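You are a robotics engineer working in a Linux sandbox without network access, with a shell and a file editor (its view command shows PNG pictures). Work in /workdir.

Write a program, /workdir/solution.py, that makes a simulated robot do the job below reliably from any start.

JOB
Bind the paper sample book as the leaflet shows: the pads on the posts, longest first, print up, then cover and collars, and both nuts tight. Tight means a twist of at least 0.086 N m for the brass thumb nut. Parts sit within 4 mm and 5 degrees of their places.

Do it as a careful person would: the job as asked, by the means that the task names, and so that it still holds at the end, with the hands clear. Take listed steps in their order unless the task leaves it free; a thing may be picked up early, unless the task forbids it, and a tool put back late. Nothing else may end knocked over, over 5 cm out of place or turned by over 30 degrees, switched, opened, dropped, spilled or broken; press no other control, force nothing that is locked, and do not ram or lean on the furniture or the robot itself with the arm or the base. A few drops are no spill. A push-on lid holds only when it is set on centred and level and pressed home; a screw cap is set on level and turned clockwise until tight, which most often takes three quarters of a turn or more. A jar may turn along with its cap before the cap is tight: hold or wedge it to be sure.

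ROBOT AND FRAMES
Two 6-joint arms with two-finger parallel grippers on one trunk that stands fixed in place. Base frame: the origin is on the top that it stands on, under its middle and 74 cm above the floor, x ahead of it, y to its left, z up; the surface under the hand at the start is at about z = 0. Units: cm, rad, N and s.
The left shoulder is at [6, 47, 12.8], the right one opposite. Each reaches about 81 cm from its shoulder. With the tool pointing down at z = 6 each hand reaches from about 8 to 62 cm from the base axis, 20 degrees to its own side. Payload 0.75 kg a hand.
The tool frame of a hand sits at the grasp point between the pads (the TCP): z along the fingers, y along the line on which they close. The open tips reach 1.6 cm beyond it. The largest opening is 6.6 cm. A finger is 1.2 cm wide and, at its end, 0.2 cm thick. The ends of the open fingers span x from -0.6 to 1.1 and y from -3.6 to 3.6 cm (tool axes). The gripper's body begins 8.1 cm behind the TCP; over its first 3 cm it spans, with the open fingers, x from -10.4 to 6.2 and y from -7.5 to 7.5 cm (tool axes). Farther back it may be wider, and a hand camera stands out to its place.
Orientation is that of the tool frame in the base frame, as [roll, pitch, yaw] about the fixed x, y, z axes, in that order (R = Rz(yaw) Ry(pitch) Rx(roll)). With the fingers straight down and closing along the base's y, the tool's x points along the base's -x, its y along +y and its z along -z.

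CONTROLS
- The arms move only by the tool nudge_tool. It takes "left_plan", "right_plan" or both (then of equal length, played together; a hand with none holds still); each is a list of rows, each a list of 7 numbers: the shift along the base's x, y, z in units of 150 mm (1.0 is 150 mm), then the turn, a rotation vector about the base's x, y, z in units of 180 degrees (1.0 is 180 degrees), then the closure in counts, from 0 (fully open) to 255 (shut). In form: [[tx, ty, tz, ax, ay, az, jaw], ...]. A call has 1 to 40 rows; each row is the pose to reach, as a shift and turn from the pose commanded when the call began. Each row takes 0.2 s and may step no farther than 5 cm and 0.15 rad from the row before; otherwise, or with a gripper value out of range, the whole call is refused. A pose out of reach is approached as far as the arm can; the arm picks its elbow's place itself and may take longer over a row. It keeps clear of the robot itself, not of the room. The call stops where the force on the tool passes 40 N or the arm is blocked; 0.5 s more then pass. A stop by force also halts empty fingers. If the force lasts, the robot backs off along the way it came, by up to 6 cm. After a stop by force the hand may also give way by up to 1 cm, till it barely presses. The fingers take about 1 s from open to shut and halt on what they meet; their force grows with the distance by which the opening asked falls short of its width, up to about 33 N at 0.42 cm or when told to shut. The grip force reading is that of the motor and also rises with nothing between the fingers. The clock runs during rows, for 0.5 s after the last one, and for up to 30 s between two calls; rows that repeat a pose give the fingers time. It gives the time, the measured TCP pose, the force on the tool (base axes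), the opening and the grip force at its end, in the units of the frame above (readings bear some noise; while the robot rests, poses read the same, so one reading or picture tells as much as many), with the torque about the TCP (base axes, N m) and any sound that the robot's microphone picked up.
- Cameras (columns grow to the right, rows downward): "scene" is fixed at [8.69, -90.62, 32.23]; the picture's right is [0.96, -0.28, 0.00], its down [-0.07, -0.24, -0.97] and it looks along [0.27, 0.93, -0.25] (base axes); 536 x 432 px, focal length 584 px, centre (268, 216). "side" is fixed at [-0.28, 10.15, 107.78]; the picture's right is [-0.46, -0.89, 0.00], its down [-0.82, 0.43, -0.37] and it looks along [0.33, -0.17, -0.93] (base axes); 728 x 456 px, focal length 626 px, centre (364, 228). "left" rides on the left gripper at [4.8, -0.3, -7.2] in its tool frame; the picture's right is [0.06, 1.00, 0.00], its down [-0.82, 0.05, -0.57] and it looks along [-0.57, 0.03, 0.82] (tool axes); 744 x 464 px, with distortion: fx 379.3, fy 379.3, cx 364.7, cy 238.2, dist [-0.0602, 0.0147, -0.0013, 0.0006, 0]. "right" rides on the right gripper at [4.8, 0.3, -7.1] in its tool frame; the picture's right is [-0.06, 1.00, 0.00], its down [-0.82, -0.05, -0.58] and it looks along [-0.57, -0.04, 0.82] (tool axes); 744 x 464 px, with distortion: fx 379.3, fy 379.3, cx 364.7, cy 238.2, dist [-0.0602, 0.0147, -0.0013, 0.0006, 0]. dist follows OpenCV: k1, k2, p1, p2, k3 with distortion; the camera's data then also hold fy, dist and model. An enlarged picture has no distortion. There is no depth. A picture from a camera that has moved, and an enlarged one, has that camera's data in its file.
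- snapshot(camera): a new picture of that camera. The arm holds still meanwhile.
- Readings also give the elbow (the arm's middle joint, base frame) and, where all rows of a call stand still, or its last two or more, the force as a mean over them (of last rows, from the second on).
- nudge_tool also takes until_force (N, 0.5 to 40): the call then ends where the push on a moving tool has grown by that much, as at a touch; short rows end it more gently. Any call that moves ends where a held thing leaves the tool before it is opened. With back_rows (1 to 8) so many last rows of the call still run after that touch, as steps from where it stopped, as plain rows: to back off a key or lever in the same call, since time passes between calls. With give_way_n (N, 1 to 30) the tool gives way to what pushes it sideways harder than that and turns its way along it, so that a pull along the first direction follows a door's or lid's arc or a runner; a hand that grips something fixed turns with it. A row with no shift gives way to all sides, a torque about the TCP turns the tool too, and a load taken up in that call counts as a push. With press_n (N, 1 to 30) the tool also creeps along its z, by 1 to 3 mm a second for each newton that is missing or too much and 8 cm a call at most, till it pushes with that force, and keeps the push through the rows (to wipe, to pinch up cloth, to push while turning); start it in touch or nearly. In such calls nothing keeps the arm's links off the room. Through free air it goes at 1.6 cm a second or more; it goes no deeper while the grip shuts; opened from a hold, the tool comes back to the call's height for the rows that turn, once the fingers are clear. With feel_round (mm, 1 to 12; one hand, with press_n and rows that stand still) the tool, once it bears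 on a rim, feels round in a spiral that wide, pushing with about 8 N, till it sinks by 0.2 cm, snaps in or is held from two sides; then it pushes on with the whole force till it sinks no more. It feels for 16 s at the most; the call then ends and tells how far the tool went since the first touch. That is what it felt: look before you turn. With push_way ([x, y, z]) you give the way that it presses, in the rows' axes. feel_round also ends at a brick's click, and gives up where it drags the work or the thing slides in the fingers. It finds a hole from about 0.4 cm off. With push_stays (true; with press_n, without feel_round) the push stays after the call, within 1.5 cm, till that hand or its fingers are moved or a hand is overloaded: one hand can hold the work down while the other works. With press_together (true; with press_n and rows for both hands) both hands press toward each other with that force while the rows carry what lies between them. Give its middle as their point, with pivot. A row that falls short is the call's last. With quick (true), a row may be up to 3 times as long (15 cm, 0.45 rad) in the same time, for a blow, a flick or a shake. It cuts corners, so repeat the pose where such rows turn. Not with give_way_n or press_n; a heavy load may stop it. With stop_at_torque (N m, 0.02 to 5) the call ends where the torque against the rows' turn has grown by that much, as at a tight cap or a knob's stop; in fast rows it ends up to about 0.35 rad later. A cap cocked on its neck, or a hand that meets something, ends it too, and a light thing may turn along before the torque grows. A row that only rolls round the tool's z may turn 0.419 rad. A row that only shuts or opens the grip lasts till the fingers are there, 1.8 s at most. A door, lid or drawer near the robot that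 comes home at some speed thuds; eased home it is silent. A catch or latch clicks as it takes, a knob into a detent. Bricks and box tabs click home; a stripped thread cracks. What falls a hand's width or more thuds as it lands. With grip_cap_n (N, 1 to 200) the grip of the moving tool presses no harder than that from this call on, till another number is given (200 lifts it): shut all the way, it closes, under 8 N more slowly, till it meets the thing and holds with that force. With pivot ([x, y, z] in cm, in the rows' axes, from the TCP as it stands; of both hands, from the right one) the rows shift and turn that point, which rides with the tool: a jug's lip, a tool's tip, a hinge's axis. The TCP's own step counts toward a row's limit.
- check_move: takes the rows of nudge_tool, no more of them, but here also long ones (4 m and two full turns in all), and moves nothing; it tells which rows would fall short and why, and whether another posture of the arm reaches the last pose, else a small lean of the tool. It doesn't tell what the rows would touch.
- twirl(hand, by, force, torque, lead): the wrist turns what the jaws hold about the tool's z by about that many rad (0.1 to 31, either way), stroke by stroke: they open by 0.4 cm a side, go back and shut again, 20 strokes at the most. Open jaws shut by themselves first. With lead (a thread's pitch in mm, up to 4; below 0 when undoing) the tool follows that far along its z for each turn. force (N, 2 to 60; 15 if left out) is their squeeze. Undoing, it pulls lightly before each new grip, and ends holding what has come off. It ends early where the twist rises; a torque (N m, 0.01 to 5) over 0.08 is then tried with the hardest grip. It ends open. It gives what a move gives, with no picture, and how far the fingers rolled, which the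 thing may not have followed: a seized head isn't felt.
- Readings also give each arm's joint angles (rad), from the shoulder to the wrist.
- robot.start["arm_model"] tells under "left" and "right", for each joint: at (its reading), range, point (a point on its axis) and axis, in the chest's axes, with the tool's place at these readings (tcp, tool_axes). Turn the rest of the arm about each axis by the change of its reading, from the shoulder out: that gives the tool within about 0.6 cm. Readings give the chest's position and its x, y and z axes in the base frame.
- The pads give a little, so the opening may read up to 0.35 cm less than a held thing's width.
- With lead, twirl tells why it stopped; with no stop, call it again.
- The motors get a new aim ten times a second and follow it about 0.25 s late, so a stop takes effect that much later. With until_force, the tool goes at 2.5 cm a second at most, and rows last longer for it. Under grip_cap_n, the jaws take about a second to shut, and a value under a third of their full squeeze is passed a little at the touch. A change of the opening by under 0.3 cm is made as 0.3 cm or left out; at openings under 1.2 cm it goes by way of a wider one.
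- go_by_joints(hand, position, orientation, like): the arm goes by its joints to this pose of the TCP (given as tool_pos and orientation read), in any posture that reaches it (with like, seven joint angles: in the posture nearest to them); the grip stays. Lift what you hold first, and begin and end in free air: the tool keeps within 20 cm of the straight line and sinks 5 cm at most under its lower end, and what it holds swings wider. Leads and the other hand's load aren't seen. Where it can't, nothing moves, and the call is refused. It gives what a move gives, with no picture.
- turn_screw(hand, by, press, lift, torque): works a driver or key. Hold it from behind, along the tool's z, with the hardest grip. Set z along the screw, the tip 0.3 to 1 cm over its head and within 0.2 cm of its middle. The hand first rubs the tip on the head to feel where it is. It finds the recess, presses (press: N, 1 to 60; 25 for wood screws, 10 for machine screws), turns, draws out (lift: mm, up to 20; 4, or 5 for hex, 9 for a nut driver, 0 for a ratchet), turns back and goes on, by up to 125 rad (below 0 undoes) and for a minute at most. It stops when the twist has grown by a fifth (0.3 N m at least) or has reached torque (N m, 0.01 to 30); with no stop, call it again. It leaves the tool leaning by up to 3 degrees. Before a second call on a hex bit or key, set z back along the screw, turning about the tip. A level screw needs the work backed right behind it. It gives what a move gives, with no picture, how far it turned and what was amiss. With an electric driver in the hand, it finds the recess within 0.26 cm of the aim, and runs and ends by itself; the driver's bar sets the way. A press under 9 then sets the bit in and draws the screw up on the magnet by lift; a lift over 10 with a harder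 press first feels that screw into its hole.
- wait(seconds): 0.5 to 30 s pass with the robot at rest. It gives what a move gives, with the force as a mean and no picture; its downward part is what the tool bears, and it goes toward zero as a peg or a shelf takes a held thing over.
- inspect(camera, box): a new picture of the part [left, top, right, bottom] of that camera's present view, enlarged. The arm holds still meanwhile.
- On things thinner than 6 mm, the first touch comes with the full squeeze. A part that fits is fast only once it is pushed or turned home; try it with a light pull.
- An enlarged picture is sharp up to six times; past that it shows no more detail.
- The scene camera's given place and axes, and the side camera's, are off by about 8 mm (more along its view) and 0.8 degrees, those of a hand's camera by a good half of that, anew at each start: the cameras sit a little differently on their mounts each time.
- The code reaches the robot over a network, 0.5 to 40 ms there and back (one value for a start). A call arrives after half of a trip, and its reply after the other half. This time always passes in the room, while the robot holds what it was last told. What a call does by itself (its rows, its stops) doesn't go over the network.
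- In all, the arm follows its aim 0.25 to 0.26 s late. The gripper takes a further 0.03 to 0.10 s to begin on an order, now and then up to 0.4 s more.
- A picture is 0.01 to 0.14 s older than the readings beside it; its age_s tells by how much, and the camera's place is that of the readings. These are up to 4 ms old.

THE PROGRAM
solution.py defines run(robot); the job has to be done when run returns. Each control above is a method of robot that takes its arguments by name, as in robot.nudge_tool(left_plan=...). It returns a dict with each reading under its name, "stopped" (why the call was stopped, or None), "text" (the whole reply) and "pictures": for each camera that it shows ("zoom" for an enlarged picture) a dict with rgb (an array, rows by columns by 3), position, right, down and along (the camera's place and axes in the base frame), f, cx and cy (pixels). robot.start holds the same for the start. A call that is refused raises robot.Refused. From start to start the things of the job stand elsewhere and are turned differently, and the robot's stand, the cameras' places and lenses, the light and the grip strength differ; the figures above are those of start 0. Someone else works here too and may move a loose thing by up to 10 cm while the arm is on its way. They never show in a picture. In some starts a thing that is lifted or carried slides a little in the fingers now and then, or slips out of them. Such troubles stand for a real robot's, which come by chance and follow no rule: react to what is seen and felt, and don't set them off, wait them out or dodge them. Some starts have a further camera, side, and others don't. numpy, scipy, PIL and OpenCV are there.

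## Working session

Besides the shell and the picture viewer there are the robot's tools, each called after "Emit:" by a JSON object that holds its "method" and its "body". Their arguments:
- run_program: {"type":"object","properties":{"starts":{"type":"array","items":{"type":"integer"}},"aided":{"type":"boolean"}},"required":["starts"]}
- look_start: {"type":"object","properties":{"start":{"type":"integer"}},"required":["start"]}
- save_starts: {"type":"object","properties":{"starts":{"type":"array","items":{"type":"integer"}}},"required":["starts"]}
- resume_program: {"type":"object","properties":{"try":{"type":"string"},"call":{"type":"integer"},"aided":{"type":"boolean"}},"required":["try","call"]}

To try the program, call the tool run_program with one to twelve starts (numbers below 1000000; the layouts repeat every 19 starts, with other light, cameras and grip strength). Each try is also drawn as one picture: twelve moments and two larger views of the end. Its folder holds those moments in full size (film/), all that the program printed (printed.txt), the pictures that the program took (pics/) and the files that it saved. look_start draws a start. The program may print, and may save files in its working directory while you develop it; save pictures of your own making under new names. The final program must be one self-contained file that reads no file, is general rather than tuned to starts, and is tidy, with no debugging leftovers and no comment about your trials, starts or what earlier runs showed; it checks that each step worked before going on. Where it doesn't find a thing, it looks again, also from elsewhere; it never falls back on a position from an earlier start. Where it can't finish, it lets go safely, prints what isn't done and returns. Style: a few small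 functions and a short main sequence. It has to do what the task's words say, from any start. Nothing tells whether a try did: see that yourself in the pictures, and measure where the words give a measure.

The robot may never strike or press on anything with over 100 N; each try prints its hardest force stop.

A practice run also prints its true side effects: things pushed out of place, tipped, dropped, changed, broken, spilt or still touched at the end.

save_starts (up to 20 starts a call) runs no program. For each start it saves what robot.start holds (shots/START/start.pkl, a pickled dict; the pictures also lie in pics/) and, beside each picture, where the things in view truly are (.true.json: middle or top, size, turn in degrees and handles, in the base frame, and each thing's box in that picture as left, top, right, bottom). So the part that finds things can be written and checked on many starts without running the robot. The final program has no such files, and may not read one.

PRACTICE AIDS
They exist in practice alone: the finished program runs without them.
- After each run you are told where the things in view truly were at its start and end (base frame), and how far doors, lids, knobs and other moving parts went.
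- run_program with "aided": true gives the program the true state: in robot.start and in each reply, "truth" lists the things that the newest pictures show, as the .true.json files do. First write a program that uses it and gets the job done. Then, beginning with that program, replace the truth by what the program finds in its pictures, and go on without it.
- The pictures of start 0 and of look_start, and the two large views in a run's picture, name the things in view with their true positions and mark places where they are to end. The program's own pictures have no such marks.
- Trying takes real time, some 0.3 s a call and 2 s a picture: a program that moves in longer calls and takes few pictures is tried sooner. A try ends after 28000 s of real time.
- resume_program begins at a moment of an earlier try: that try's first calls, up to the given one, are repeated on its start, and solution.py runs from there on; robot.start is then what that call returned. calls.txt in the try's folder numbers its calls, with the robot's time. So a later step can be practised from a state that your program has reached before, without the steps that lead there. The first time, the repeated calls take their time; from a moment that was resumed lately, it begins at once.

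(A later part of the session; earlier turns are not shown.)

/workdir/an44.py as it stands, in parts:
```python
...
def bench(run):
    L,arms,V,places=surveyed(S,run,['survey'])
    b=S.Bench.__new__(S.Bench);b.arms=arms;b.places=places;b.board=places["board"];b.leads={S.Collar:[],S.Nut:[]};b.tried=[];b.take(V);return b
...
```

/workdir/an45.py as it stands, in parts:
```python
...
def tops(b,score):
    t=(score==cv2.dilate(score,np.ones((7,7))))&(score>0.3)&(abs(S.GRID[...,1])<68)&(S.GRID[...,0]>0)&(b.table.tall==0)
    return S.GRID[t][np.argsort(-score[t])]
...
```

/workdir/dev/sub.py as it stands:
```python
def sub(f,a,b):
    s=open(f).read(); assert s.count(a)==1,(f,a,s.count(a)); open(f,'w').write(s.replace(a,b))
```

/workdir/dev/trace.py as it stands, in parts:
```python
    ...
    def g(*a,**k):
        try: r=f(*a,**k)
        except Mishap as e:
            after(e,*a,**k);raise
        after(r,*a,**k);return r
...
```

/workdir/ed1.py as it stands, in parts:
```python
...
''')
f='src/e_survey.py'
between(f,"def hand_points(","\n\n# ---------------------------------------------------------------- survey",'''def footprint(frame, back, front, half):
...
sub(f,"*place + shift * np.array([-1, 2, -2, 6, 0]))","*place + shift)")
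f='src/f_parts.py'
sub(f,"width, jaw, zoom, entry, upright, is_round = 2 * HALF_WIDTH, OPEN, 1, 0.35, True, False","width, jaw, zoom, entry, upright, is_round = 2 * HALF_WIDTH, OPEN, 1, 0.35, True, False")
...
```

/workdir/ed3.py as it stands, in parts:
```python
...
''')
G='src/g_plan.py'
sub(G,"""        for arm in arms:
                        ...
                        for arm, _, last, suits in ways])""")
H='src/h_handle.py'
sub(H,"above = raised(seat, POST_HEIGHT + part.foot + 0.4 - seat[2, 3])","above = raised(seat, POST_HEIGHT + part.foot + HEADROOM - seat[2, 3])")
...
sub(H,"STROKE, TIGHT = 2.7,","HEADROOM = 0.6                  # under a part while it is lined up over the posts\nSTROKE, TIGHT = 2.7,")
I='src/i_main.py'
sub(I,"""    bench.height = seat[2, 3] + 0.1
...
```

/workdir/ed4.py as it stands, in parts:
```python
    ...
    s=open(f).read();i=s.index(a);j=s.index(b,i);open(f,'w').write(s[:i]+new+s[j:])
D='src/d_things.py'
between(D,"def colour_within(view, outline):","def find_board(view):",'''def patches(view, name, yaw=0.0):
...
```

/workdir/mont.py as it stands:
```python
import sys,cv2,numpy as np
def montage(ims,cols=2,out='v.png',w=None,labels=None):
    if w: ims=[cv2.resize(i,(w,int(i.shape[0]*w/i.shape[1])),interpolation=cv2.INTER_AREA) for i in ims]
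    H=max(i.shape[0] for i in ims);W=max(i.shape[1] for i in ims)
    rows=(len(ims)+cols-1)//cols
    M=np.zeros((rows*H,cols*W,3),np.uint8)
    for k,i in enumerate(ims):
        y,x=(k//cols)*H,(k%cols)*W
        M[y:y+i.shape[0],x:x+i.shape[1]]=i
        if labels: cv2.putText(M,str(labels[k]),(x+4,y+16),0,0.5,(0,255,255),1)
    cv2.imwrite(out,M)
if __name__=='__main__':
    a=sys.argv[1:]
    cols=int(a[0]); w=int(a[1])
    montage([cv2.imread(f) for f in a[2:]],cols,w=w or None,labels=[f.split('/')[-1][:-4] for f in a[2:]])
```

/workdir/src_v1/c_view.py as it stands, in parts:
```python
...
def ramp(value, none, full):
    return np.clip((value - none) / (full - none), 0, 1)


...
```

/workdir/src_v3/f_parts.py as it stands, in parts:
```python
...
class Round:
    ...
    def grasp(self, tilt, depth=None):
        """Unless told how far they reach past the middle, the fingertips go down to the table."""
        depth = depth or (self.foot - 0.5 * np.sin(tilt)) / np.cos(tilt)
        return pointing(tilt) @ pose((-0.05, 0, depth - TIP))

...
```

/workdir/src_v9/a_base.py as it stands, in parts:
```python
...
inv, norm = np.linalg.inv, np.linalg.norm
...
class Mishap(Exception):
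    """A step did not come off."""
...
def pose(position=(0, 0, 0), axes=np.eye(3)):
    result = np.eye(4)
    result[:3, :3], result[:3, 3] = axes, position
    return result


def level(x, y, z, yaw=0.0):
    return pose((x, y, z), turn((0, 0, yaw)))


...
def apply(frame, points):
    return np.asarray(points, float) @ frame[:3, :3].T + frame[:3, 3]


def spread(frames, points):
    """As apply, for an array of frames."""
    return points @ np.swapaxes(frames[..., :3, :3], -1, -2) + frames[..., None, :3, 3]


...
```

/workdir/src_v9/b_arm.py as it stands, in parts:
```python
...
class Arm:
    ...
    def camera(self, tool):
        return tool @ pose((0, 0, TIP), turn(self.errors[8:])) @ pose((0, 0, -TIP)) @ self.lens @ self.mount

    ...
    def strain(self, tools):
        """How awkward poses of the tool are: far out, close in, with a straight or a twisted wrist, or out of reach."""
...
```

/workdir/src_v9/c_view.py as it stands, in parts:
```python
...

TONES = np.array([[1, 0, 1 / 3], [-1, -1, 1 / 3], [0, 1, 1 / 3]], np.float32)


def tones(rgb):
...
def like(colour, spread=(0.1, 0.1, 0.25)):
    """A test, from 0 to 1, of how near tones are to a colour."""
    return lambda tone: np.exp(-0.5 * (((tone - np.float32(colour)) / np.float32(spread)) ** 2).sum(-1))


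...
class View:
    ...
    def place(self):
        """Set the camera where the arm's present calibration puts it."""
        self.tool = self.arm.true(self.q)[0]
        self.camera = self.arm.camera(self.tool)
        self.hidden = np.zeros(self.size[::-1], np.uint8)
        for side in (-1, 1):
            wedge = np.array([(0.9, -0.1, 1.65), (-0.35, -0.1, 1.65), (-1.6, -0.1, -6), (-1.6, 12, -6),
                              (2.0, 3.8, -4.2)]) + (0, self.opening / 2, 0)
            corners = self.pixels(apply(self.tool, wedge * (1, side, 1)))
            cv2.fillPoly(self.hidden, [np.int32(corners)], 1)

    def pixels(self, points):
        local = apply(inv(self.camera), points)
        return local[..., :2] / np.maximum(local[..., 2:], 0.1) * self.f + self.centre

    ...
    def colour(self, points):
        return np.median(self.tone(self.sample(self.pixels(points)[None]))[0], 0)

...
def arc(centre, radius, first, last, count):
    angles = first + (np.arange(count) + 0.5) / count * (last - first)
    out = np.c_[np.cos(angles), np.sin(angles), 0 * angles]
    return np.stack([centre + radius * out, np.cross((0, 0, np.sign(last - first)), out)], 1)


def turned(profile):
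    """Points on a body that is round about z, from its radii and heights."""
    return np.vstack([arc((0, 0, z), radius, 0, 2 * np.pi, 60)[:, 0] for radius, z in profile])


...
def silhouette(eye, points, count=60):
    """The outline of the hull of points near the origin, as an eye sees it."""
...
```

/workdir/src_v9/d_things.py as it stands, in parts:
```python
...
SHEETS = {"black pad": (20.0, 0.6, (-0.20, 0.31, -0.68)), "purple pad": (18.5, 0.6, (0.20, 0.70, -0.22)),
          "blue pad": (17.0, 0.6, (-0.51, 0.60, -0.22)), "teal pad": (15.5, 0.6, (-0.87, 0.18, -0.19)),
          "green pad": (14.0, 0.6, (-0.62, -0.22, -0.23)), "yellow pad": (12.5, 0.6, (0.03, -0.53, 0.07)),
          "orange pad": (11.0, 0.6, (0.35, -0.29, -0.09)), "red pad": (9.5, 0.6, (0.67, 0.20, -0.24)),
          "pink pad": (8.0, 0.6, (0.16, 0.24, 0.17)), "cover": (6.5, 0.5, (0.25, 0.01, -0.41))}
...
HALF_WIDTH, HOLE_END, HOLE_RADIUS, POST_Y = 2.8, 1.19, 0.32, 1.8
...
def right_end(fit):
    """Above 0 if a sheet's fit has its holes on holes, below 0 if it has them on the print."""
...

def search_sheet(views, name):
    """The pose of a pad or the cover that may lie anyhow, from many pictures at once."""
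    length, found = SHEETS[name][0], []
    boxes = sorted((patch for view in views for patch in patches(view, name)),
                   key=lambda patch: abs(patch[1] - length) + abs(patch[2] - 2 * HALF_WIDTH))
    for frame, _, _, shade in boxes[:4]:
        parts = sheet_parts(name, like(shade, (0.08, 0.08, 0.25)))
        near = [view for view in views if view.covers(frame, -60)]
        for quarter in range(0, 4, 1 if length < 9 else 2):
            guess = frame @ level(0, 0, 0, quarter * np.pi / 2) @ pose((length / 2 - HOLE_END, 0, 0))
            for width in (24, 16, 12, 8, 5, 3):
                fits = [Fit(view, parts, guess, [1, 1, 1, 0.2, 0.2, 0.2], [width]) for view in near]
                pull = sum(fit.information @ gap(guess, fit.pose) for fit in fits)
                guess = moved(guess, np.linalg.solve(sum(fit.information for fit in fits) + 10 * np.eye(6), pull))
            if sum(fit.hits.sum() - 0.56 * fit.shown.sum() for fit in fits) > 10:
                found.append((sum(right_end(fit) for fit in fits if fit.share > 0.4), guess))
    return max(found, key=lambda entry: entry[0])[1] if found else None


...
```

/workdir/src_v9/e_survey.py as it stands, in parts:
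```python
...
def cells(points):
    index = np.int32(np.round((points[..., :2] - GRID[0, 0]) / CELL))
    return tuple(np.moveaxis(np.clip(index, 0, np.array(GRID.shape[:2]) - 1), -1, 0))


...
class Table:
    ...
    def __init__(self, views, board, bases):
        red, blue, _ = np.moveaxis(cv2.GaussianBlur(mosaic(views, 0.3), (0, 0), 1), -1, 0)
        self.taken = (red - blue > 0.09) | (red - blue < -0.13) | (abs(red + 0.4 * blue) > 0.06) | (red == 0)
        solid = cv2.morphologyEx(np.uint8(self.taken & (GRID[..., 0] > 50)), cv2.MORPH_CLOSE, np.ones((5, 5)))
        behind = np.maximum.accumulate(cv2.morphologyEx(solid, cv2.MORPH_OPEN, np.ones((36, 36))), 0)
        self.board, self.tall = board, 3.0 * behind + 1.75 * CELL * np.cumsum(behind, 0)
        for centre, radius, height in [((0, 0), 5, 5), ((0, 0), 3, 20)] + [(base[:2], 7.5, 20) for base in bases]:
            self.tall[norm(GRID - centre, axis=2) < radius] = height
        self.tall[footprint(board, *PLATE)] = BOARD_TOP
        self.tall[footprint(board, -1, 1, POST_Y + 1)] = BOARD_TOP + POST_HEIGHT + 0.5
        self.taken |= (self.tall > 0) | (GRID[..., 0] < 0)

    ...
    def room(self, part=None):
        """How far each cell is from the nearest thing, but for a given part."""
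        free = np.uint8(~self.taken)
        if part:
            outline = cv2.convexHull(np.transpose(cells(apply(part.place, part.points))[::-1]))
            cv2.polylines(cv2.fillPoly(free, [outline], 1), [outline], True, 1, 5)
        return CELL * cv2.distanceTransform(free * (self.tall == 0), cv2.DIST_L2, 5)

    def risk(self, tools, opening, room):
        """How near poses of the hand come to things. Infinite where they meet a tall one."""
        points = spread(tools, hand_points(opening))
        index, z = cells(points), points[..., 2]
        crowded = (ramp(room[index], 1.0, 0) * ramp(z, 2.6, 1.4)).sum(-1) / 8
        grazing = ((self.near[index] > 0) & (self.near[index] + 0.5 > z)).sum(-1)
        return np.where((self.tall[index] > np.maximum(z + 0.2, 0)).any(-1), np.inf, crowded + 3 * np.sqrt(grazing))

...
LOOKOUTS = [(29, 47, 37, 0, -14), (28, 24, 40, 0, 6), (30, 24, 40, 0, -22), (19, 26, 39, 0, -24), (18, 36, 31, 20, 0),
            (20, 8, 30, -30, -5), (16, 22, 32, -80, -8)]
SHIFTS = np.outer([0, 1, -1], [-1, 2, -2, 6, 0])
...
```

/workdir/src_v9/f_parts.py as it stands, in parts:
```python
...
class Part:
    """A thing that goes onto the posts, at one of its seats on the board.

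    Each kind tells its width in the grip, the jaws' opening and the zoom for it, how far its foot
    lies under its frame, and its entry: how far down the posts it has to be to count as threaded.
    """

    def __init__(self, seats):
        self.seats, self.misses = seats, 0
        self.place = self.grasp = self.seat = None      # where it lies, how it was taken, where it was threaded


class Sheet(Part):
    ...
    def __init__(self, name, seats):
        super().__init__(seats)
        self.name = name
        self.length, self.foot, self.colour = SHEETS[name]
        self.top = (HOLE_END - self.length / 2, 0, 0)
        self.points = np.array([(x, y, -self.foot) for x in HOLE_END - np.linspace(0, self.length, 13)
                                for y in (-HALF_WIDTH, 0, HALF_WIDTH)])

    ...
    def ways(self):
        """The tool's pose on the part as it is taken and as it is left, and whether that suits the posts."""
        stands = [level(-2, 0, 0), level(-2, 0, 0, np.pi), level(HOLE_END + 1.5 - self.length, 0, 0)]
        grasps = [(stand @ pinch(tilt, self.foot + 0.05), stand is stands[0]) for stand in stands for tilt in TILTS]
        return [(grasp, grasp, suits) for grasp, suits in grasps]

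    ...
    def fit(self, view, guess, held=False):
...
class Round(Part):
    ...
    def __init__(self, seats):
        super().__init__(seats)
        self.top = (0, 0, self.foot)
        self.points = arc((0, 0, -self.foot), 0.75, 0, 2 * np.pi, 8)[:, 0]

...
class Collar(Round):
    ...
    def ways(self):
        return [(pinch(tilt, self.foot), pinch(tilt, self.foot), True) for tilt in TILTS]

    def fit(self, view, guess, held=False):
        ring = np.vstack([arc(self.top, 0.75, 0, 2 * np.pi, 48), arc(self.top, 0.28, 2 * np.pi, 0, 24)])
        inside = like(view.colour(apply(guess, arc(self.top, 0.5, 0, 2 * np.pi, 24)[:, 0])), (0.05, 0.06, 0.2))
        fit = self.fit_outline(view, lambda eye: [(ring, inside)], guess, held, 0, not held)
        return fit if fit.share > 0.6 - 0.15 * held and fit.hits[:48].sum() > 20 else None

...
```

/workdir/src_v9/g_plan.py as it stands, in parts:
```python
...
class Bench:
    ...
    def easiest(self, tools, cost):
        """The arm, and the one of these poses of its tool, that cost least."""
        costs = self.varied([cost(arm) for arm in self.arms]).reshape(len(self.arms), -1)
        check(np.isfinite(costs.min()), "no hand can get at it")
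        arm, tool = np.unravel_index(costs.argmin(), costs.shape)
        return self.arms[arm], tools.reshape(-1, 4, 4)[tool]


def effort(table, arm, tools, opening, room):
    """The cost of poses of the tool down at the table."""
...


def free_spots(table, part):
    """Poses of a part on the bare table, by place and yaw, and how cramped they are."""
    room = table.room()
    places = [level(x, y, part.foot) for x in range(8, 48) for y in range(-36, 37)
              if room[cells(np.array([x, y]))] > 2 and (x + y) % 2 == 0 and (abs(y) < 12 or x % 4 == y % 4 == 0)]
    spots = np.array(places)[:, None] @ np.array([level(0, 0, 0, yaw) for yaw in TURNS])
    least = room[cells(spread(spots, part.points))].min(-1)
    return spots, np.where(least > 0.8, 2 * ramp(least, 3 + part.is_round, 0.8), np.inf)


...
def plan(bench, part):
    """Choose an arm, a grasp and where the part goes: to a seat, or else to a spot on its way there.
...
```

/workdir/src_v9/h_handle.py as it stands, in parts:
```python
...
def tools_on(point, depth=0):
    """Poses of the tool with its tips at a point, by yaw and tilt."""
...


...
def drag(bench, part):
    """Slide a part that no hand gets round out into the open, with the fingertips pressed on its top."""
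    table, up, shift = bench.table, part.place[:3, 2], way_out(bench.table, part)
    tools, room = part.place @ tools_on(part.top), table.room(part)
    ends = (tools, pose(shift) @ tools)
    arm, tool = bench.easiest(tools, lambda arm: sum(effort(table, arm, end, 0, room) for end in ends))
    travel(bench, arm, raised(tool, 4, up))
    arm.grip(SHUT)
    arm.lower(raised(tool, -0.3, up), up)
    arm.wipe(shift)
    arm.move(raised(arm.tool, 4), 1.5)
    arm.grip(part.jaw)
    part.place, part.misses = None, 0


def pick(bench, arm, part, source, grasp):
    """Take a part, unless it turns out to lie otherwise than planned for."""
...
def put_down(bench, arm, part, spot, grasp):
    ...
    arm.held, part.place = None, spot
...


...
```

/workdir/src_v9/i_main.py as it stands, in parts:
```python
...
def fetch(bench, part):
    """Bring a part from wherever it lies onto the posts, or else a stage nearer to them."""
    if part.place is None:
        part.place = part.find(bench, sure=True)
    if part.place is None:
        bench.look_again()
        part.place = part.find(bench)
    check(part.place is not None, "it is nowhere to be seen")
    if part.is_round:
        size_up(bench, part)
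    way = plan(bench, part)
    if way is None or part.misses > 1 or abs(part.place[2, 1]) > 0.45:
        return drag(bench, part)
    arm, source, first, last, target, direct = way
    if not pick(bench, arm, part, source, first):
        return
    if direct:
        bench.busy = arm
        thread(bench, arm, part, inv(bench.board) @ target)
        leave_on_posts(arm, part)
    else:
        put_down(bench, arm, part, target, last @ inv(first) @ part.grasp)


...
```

View /workdir/v.png

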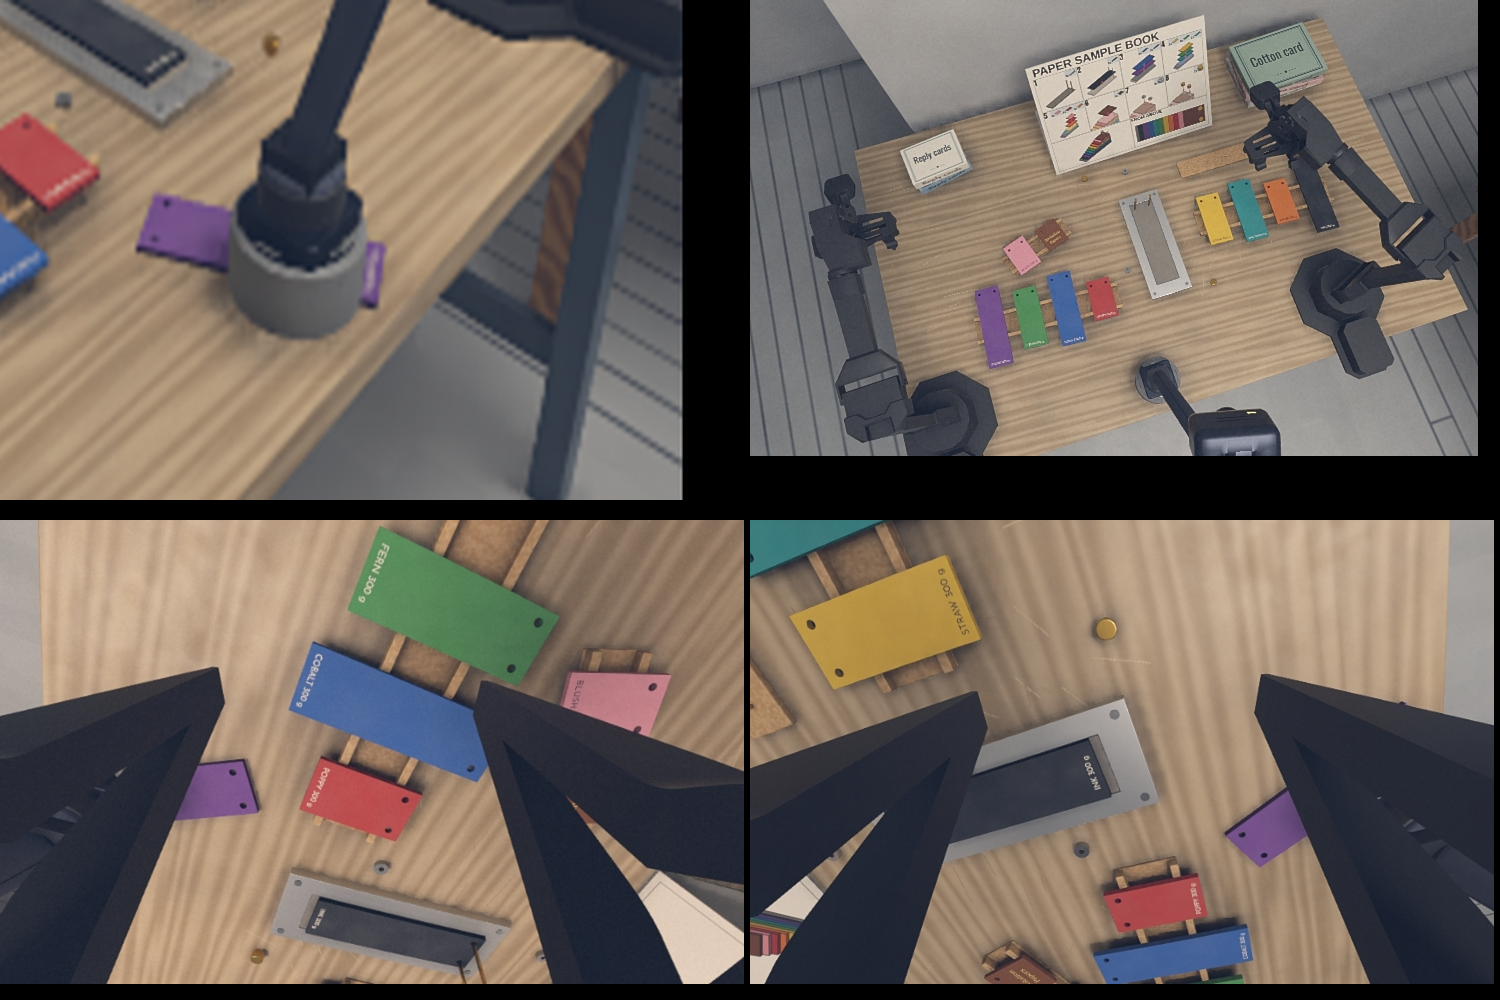

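```bash
cd /workdir && cat dev/drops2.py; grep -h "PLAN.*False" runs/040_*/trace.txt | sed 's/.*PLAN//' | awk '{print}' | sed 's/from.*to/to/' | sort | uniq -c | sort -k2,3 | cut -c1-90
```

```text
"""drop pads at awkward places round the stack"""
RNG=[None];DONE=set()
_thread=thread
def thread(bench,arm,part,seat):
    r=arm.robot
    if RNG[0] is None: RNG[0]=np.random.default_rng(int(abs(r.start['left_tool_pos'][0]*1e4+r.start['right_tool_pos'][1]*1e2)))
    k=list(SHEETS).index(part.name) if part.name in SHEETS else 99
    if k>=LASTPAD or r.n>MAXCALLS: raise KeyboardInterrupt
    if k>=FIRSTPAD and part.name not in DONE:
        DONE.add(part.name);g=RNG[0];side=np.sign(arm.points[0,1])
        spot=bench.board@level(g.uniform(-10,-2.5),side*g.uniform(-2,11),g.uniform(8,9.5),g.uniform(-.25,.25))
        carry(bench,arm,part,spot);arm.held=None;arm.grip(part.jaw)
        raise Mishap('DROP at %s'%(inv(bench.board)@spot)[:3,3].round(1))
    return _thread(bench,arm,part,seat)
FIRSTPAD,LASTPAD,MAXCALLS=2,7,750
      1  black pad left to [12.  12.   0.6] -90.0 False
      1  black pad right to [13.  11.   0.6] 75.0 False
      1  black pad right to [15.  -5.   0.6] 60.0 False
      1  black pad right to [20.  -4.   0.6] 45.0 False
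      1  black pad right to [21.  -1.   0.6] 45.0 False
      1  black pad right to [38.   0.   0.6] 90.0 False
      2  black pad right to [14.   6.   0.6] -60.0 False
      1  blue pad left to [13.  -7.   0.6] 60.0 False
      1  blue pad left to [17.   1.   0.6] -45.0 False
      1  blue pad left to [17.   5.   0.6] 60.0 False
      1  blue pad left to [34.   0.   0.6] -90.0 False
      1  collar right to [14.  -6.   0.3] 45.0 False
      1  collar right to [34.   0.   0.3] 30.0 False
      1  cover left to [18.   2.   0.5] 0.0 False
      1  cover left to [19.   3.   0.5] 0.0 False
      1  cover left to [35.   1.   0.5] 0.0 False
      1  green pad left to [ 12.  -10.    0.6] 60.0 False
      1  green pad left to [17.   1.   0.6] -45.0 False
      1  green pad left to [18.   2.   0.6] -45.0 False
      1  nut right to [ 16.  -20.    0.6] -45.0 False
      1  nut right to [14.   6.   0.6] 45.0 False
      1  nut right to [15.   9.   0.6] 45.0 False
      1  nut right to [32.   0.   0.6] 30.0 False
      2  nut right to [34.   0.   0.6] 30.0 False
      3  nut right to [14.  -6.   0.6] 45.0 False
      1  orange pad right to [12.   8.   0.6] -60.0 False
      1  orange pad right to [13.   9.   0.6] -45.0 False
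      1  orange pad right to [14.  -6.   0.6] 60.0 False
      1  orange pad right to [20.  -4.   0.6] 0.0 False
      1  orange pad right to [21.  -1.   0.6] 0.0 False
      1  orange pad right to [22.  -4.   0.6] 0.0 False
      1  orange pad right to [36.  -6.   0.6] -45.0 False
      1  orange pad right to [38.  -8.   0.6] -75.0 False
      1  pink pad left to [ 13.  -11.    0.6] -15.0 False
      1  pink pad left to [18.   2.   0.6] 0.0 False
      1  pink pad left to [19.   3.   0.6] 0.0 False
      1  purple pad left to [17.   1.   0.6] -45.0 False
      1  purple pad left to [17.   5.   0.6] 60.0 False
      1  purple pad left to [34.   0.   0.6] -90.0 False
      1  teal pad right to [14.  -6.   0.6] 60.0 False
      1  teal pad right to [21.  -1.   0.6] 30.0 False
      1  teal pad right to [22.  -4.   0.6] 15.0 False
      1  teal pad right to [38.   0.   0.6] 90.0 False
```

```bash
cd /workdir && cat an59.py | head -60; cat dev/util.py | head -40; nproc
```

```text
"""test Sheet.find on fallen pads"""
from dev.util import *
import time,types
S=lib();sets=pickle.load(open('fallen.pkl','rb'));cache={};verbose=len(sys.argv)>1
def prep(run):
    if run not in cache:
        L,P=load(run);note=[e for e in L if e.get('tag')=='cal'][0]['args'];F=Fake(L,run)
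        arms=[S.Arm(F,s) for s in ('left','right')]
        for a,(e,l) in zip(arms,note['cal']): a.errors,a.lens=e.copy(),l
        for e in pickle.load(open(run+'/fits.pkl','rb')): arms[e['side']=='right'].wood=e['table']
        cache.clear();cache[run]=arms,{e['n']:e for e in P},note['places']
    return cache[run]
def viewsof(run,ns):
    arms,P,_=prep(run);V=[]
    for n in ns:
        e=P[n];a=arms[e['cam']=='right'];a.take(e['read']);v=S.View(a,pic(e));v.n=n;V.append(v)
    return V
if __name__=='__main__':
  bad=0
  for run,name,ns,t in sets:
    if name=='red pad' and '134' in run: continue
    if verbose and '%s:%d'%(run[-3:],ns[0]) not in sys.argv: continue
    V=viewsof(run,ns);part=S.Sheet(name,[]);t0=time.time()
    p=part.find(types.SimpleNamespace(views=V))
    if p is None: print(run[-3:],ns[0],name,t['centre'],t['tilt'],'NONE');bad+=1;continue
    c=S.apply(p,(S.HOLE_END-part.length/2,0,-part.foot/2));dy=(np.degrees(S.heading(p))-90-t["yaw"]+180)%360-180;err=c-t["centre"];tilt=np.degrees(np.arccos(p[2,2]))
    b=np.linalg.norm(err)>1.0 or abs(tilt-t["tilt"])>11 or abs(dy)>10;bad+=b
    if b or verbose: print(run[-3:],ns[0],name,t['centre'],t['tilt'],'err',err.round(1),'tilt %.0f yaw %.0f/%.0f'%(tilt,np.degrees(S.heading(p))-90,t['yaw']),'%.1fs'%(time.time()-t0))
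  print('bad',bad,'of',len(sets))
import numpy as np, pickle, cv2, glob, json, os, sys
sys.path.insert(0,'/workdir')
np.set_printoptions(precision=3,suppress=True,linewidth=200)
from mont import montage
def load(run):
    """log entries with their pictures attached"""
    L=pickle.load(open(run+'/log.pkl','rb'))
    files=sorted((f for f in glob.glob(run+'/pics/*.png') if not os.path.basename(f).startswith('000')),key=lambda f:int(os.path.basename(f).split('_')[0]))
    total=sum(len(e['rep'].get('pictures',{})) for e in L[1:]); files=files[max(len(files)-total,0):]
    k=0; last=L[0]['rep']; out=[]; note={}
    for e in L[1:]:
        if e['name']=='note' and e['tag']=='pic': note=e['args']
        if 'left_tool_pos' in e['rep']: last=e['rep']
        for c,p in e['rep'].get('pictures',{}).items():
            if k>=len(files): break
            assert c in files[k],(c,files[k])
            out.append(dict(n=e['n'],cam=e['args'].get('camera'),kind=c,file=files[k],meta=p,read=last,note=note)); k+=1
    return L,out
def pic(e):
    p=dict(e['meta']); p['rgb']=cv2.imread(e['file'])[:,:,::-1].copy(); return p
class Fake:
    def __init__(s,L,run=None):
        s.start=dict(L[0]['rep'])
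        if run:
            s.start['pictures']={c:dict(p,rgb=cv2.imread(f'{run}/pics/000_{c}.png')[:,:,::-1].copy()) for c,p in s.start['pictures'].items()}
def lib(*names):
    import types
    m=types.ModuleType('S'); src=''.join(open(f).read() for f in sorted(glob.glob('/workdir/src/*.py')) if not names or os.path.basename(f)[0] in names)
    open('/tmp/lib_src.py','w').write(src)
    exec(compile(src,'/tmp/lib_src.py','exec'),m.__dict__); return m
def views(S,run,side,kinds=None):
    L,P=load(run); a=S.Arm(Fake(L),side); out=[]
    for e in P:
        if e['cam']!=side or (kinds and e['note'].get('what') not in kinds): continue
        a.take(e['read']); v=S.View(a,pic(e)); v.e=e; v.note=e['note']; out.append(v)
    sv=[v for v in out if v.note.get('what')=='survey']
    if sv: a.wood=np.median(np.concatenate([S.tones(v.rgb[5:150:3,::3]).reshape(-1,3) for v in sv]),0)
    return L,a,out
def draw(S,v,fits,k=1,mask=True):
    im=cv2.resize(v.rgb[...,::-1],None,fx=k,fy=k,interpolation=cv2.INTER_CUBIC)
2
```

```bash
cd /workdir && cat dev/sub.py && cat > ed9.py <<'E'
from dev.sub import sub
sub('src/c_view.py','''TONES = np.array([[1, 0, 1 / 3], [-1, -1, 1 / 3], [0, 1, 1 / 3]], np.float32)
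''','''TONES = np.array([[1, 0, 1 / 3], [-1, -1, 1 / 3], [0, 1, 1 / 3]], np.float32)
POLE = [(5, 0), (5, 5), (3, 20)]                    # radii and heights of the robot's pole at the origin
''')
sub('src/c_view.py','''        """Set the camera where the arm's present calibration puts it."""
''','''        """Set the camera where the arm's present calibration puts it, and mark what fingers and pole hide."""
''')
sub('src/c_view.py','''        for side in (-1, 1):
            wedge = np.array([(0.9, -0.1, 1.65), (-0.35, -0.1, 1.65), (-1.6, -0.1, -6), (-1.6, 12, -6),
                              (2.0, 3.8, -4.2)]) + (0, self.opening / 2, 0)
            corners = self.pixels(apply(self.tool, wedge * (1, side, 1)))
            cv2.fillPoly(self.hidden, [np.int32(corners)], 1)
''','''        wedge = np.array([(0.9, -0.1, 1.65), (-0.35, -0.1, 1.65), (-1.6, -0.1, -6), (-1.6, 12, -6), (2.0, 3.8, -4.2)])
        shapes = [apply(self.tool, (wedge + (0, self.opening / 2, 0)) * (1, side, 1)) for side in (-1, 1)]
        for corners in [*shapes, silhouette(self.camera[:3, 3], turned(POLE))[:, 0]]:
            cv2.fillPoly(self.hidden, [np.int32(self.pixels(corners))], 1)
''')
sub('src/e_survey.py','''        for centre, radius, height in [((0, 0), 5, 5), ((0, 0), 3, 20)] + [(base[:2], 7.5, 20) for base in bases]:
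''','''        for centre, radius, height in [((0, 0), *ring) for ring in POLE] + [(base[:2], 7.5, 20) for base in bases]:
''')
sub('src/e_survey.py','''            (20, 8, 30, -30, -5), (16, 22, 32, -80, -8)]''','''            (20, 8, 30, -30, -5), (16, 22, 32, -80, -8), (14, 18, 30, -115, -8)]''')
sub('src/d_things.py','''def search_sheet(views, name):
    """The pose of a pad or the cover that may lie anyhow, from many pictures at once."""
''','''def sheet_guesses(frame, long, wide, length):
    """Poses of a sheet that would show as a patch of this size, whole or with one end hidden."""
    for quarter in range(0, 4, 1 if min(length, long) < 9 else 2):
        hidden = length - (long, wide)[quarter % 2]
        for part in (0, -0.5, 0.5) if hidden > 3 else (0,):
            yield frame @ level(0, 0, 0, quarter * np.pi / 2) @ pose((length / 2 - HOLE_END + part * hidden, 0, 0))


def search_sheet(views, name):
    """The pose of a pad or the cover that may lie anyhow, from many pictures at once."""
''')
sub('src/d_things.py','''    for frame, _, _, shade in boxes[:4]:''','''    for frame, long, wide, shade in boxes[:4]:''')
sub('src/d_things.py','''        for quarter in range(0, 4, 1 if length < 9 else 2):
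            guess = frame @ level(0, 0, 0, quarter * np.pi / 2) @ pose((length / 2 - HOLE_END, 0, 0))
            for width''','''        for guess in sheet_guesses(frame, long, wide, length):
            for width''')
sub('src/d_things.py','''            if sum(fit.hits.sum() - 0.56 * fit.shown.sum() for fit in fits) > 10:
                found.append((sum(right_end(fit) for fit in fits if fit.share > 0.4), guess))
''','''            score = sum(fit.hits.sum() - 0.56 * fit.shown.sum() for fit in fits)
            if score > 10:
                found.append((score / 300 + sum(right_end(fit) for fit in fits if fit.share > 0.4), guess))
''')
sub('src/f_parts.py','''        self.top = (HOLE_END - self.length / 2, 0, 0)
''','''        self.tops = [(HOLE_END - back, 0, 0) for back in (self.length / 2, 2, self.length - 2)]
''')
sub('src/f_parts.py','''        self.top = (0, 0, self.foot)
''','''        self.tops = [(0, 0, self.foot)]
''')
sub('src/f_parts.py','''        ring = np.vstack([arc(self.top, 0.75, 0, 2 * np.pi, 48), arc(self.top, 0.28, 2 * np.pi, 0, 24)])
        inside = like(view.colour(apply(guess, arc(self.top, 0.5, 0, 2 * np.pi, 24)[:, 0])), (0.05, 0.06, 0.2))
''','''        ring = np.vstack([arc(self.tops[0], 0.75, 0, 2 * np.pi, 48), arc(self.tops[0], 0.28, 2 * np.pi, 0, 24)])
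        inside = like(view.colour(apply(guess, turned([(0.5, self.foot)]))), (0.05, 0.06, 0.2))
''')
sub('src/f_parts.py','''    Each kind tells its width in the grip, the jaws' opening and the zoom for it, how far its foot
    lies under its frame, and its entry: how far down the posts it has to be to count as threaded.
''','''    Each kind tells its width in the grip, the jaws' opening and the zoom for it, how far its foot
    lies under its frame, points round that foot, tops to press on, the middle one first, and its
    entry: how far down the posts it has to be to count as threaded.
''')
sub('src/h_handle.py','''    tools, room = part.place @ tools_on(part.top), table.room(part)
    ends = (tools, pose(shift) @ tools)
    arm, tool = bench.easiest(tools, lambda arm: sum(effort(table, arm, end, 0, room) for end in ends))
''','''    tools, room = part.place @ np.array([tools_on(top) for top in part.tops]), table.room(part)
    ends, off_middle = (tools, pose(shift) @ tools), 8 * np.sign(np.arange(len(tools)))[:, None, None]
    arm, tool = bench.easiest(tools, lambda arm: sum(effort(table, arm, end, 0, room) for end in ends) + off_middle)
''')
sub('src/i_main.py','''    way = plan(bench, part)
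    if way is None or part.misses > 1 or abs(part.place[2, 1]) > 0.45:
''','''    way, under_pole = plan(bench, part), norm(apply(part.place, part.points)[:, :2], axis=1).min() < POLE[0][0] - 1
    if way is None or under_pole or part.misses > 1 or abs(part.place[2, 1]) > 0.45:
''')
sub('src/g_plan.py','''    return spots, np.where(least > 0.8, 2 * ramp(least, 3 + part.is_round, 0.8), np.inf)
''','''    by_pole = ramp(norm(spread(spots, part.points)[..., :2], axis=-1).max(-1), 20, 14)
    return spots, np.where(least > 0.8, 2 * ramp(least, 3 + part.is_round, 0.8) + 2 * by_pole, np.inf)
''')
E
python ed9.py && grep -n "\.top\b" src/*.py; cat > dev/pole.py <<'E'
"""put pads part way into the pole's foot"""
RNG=[None];DONE=set()
_fetch2=fetch
def fetch(bench,part):
    r=bench.arms[0].robot
    if RNG[0] is None: RNG[0]=np.random.default_rng(int(abs(r.start['left_tool_pos'][0]*1e4+r.start['right_tool_pos'][1]*1e2)))
    k=list(SHEETS).index(part.name) if part.name in SHEETS else 99
    if k>=LASTPAD or r.n>MAXCALLS: raise KeyboardInterrupt
    if part.name in DONE or part.name not in bench.places: return _fetch2(bench,part)
    DONE.add(part.name);g=RNG[0];place=bench.places.pop(part.name)
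    arm=bench.arms[int(place[1,3]<0)];side=np.sign(arm.points[0,1]);room=bench.table.room()
    for _ in range(300):
        tail=g.random()<0.4;grasp=part.ways()[10 if tail else 0][0]
        if not np.isfinite(effort(bench.table,arm,place@grasp,6.8,bench.table.room())): continue
        b=g.uniform(-1.1,1.1);d=g.uniform(11.5,16) if not tail else g.uniform(14,17);yaw=b+g.uniform(-.35,.35)+np.pi*tail
        spot=level(d*np.cos(b),d*np.sin(b),part.foot,yaw)@pose((-grasp[0,3],0,0))
        P=apply(spot,part.points);R=norm(P[:,:2],axis=1)
        if R.min()<3 and (room[cells(P)]>0.5)[(R>7)&(P[:,0]>1)].all() and P[:,0].min()>-6.5 and arm.strain(spot@grasp)<7 and np.isfinite(bench.table.risk(spot@grasp,6.8,room)): break
    else:
        part.place=place;return _fetch2(bench,part)
    if not pick(bench,arm,part,place,grasp): return
    put_down(bench,arm,part,spot,part.grasp)
    raise Mishap('PUT %s at %s %d'%('holes' if tail else 'tail',spot[:2,3].round(1),np.degrees(yaw)))
LASTPAD,MAXCALLS=5,800
E
./mk.sh dev/pole.py; (time python an59.py) > an59.out 2>&1 &
```

```text
def sub(f,a,b):
    s=open(f).read(); assert s.count(a)==1,(f,a,s.count(a)); open(f,'w').write(s.replace(a,b))
```

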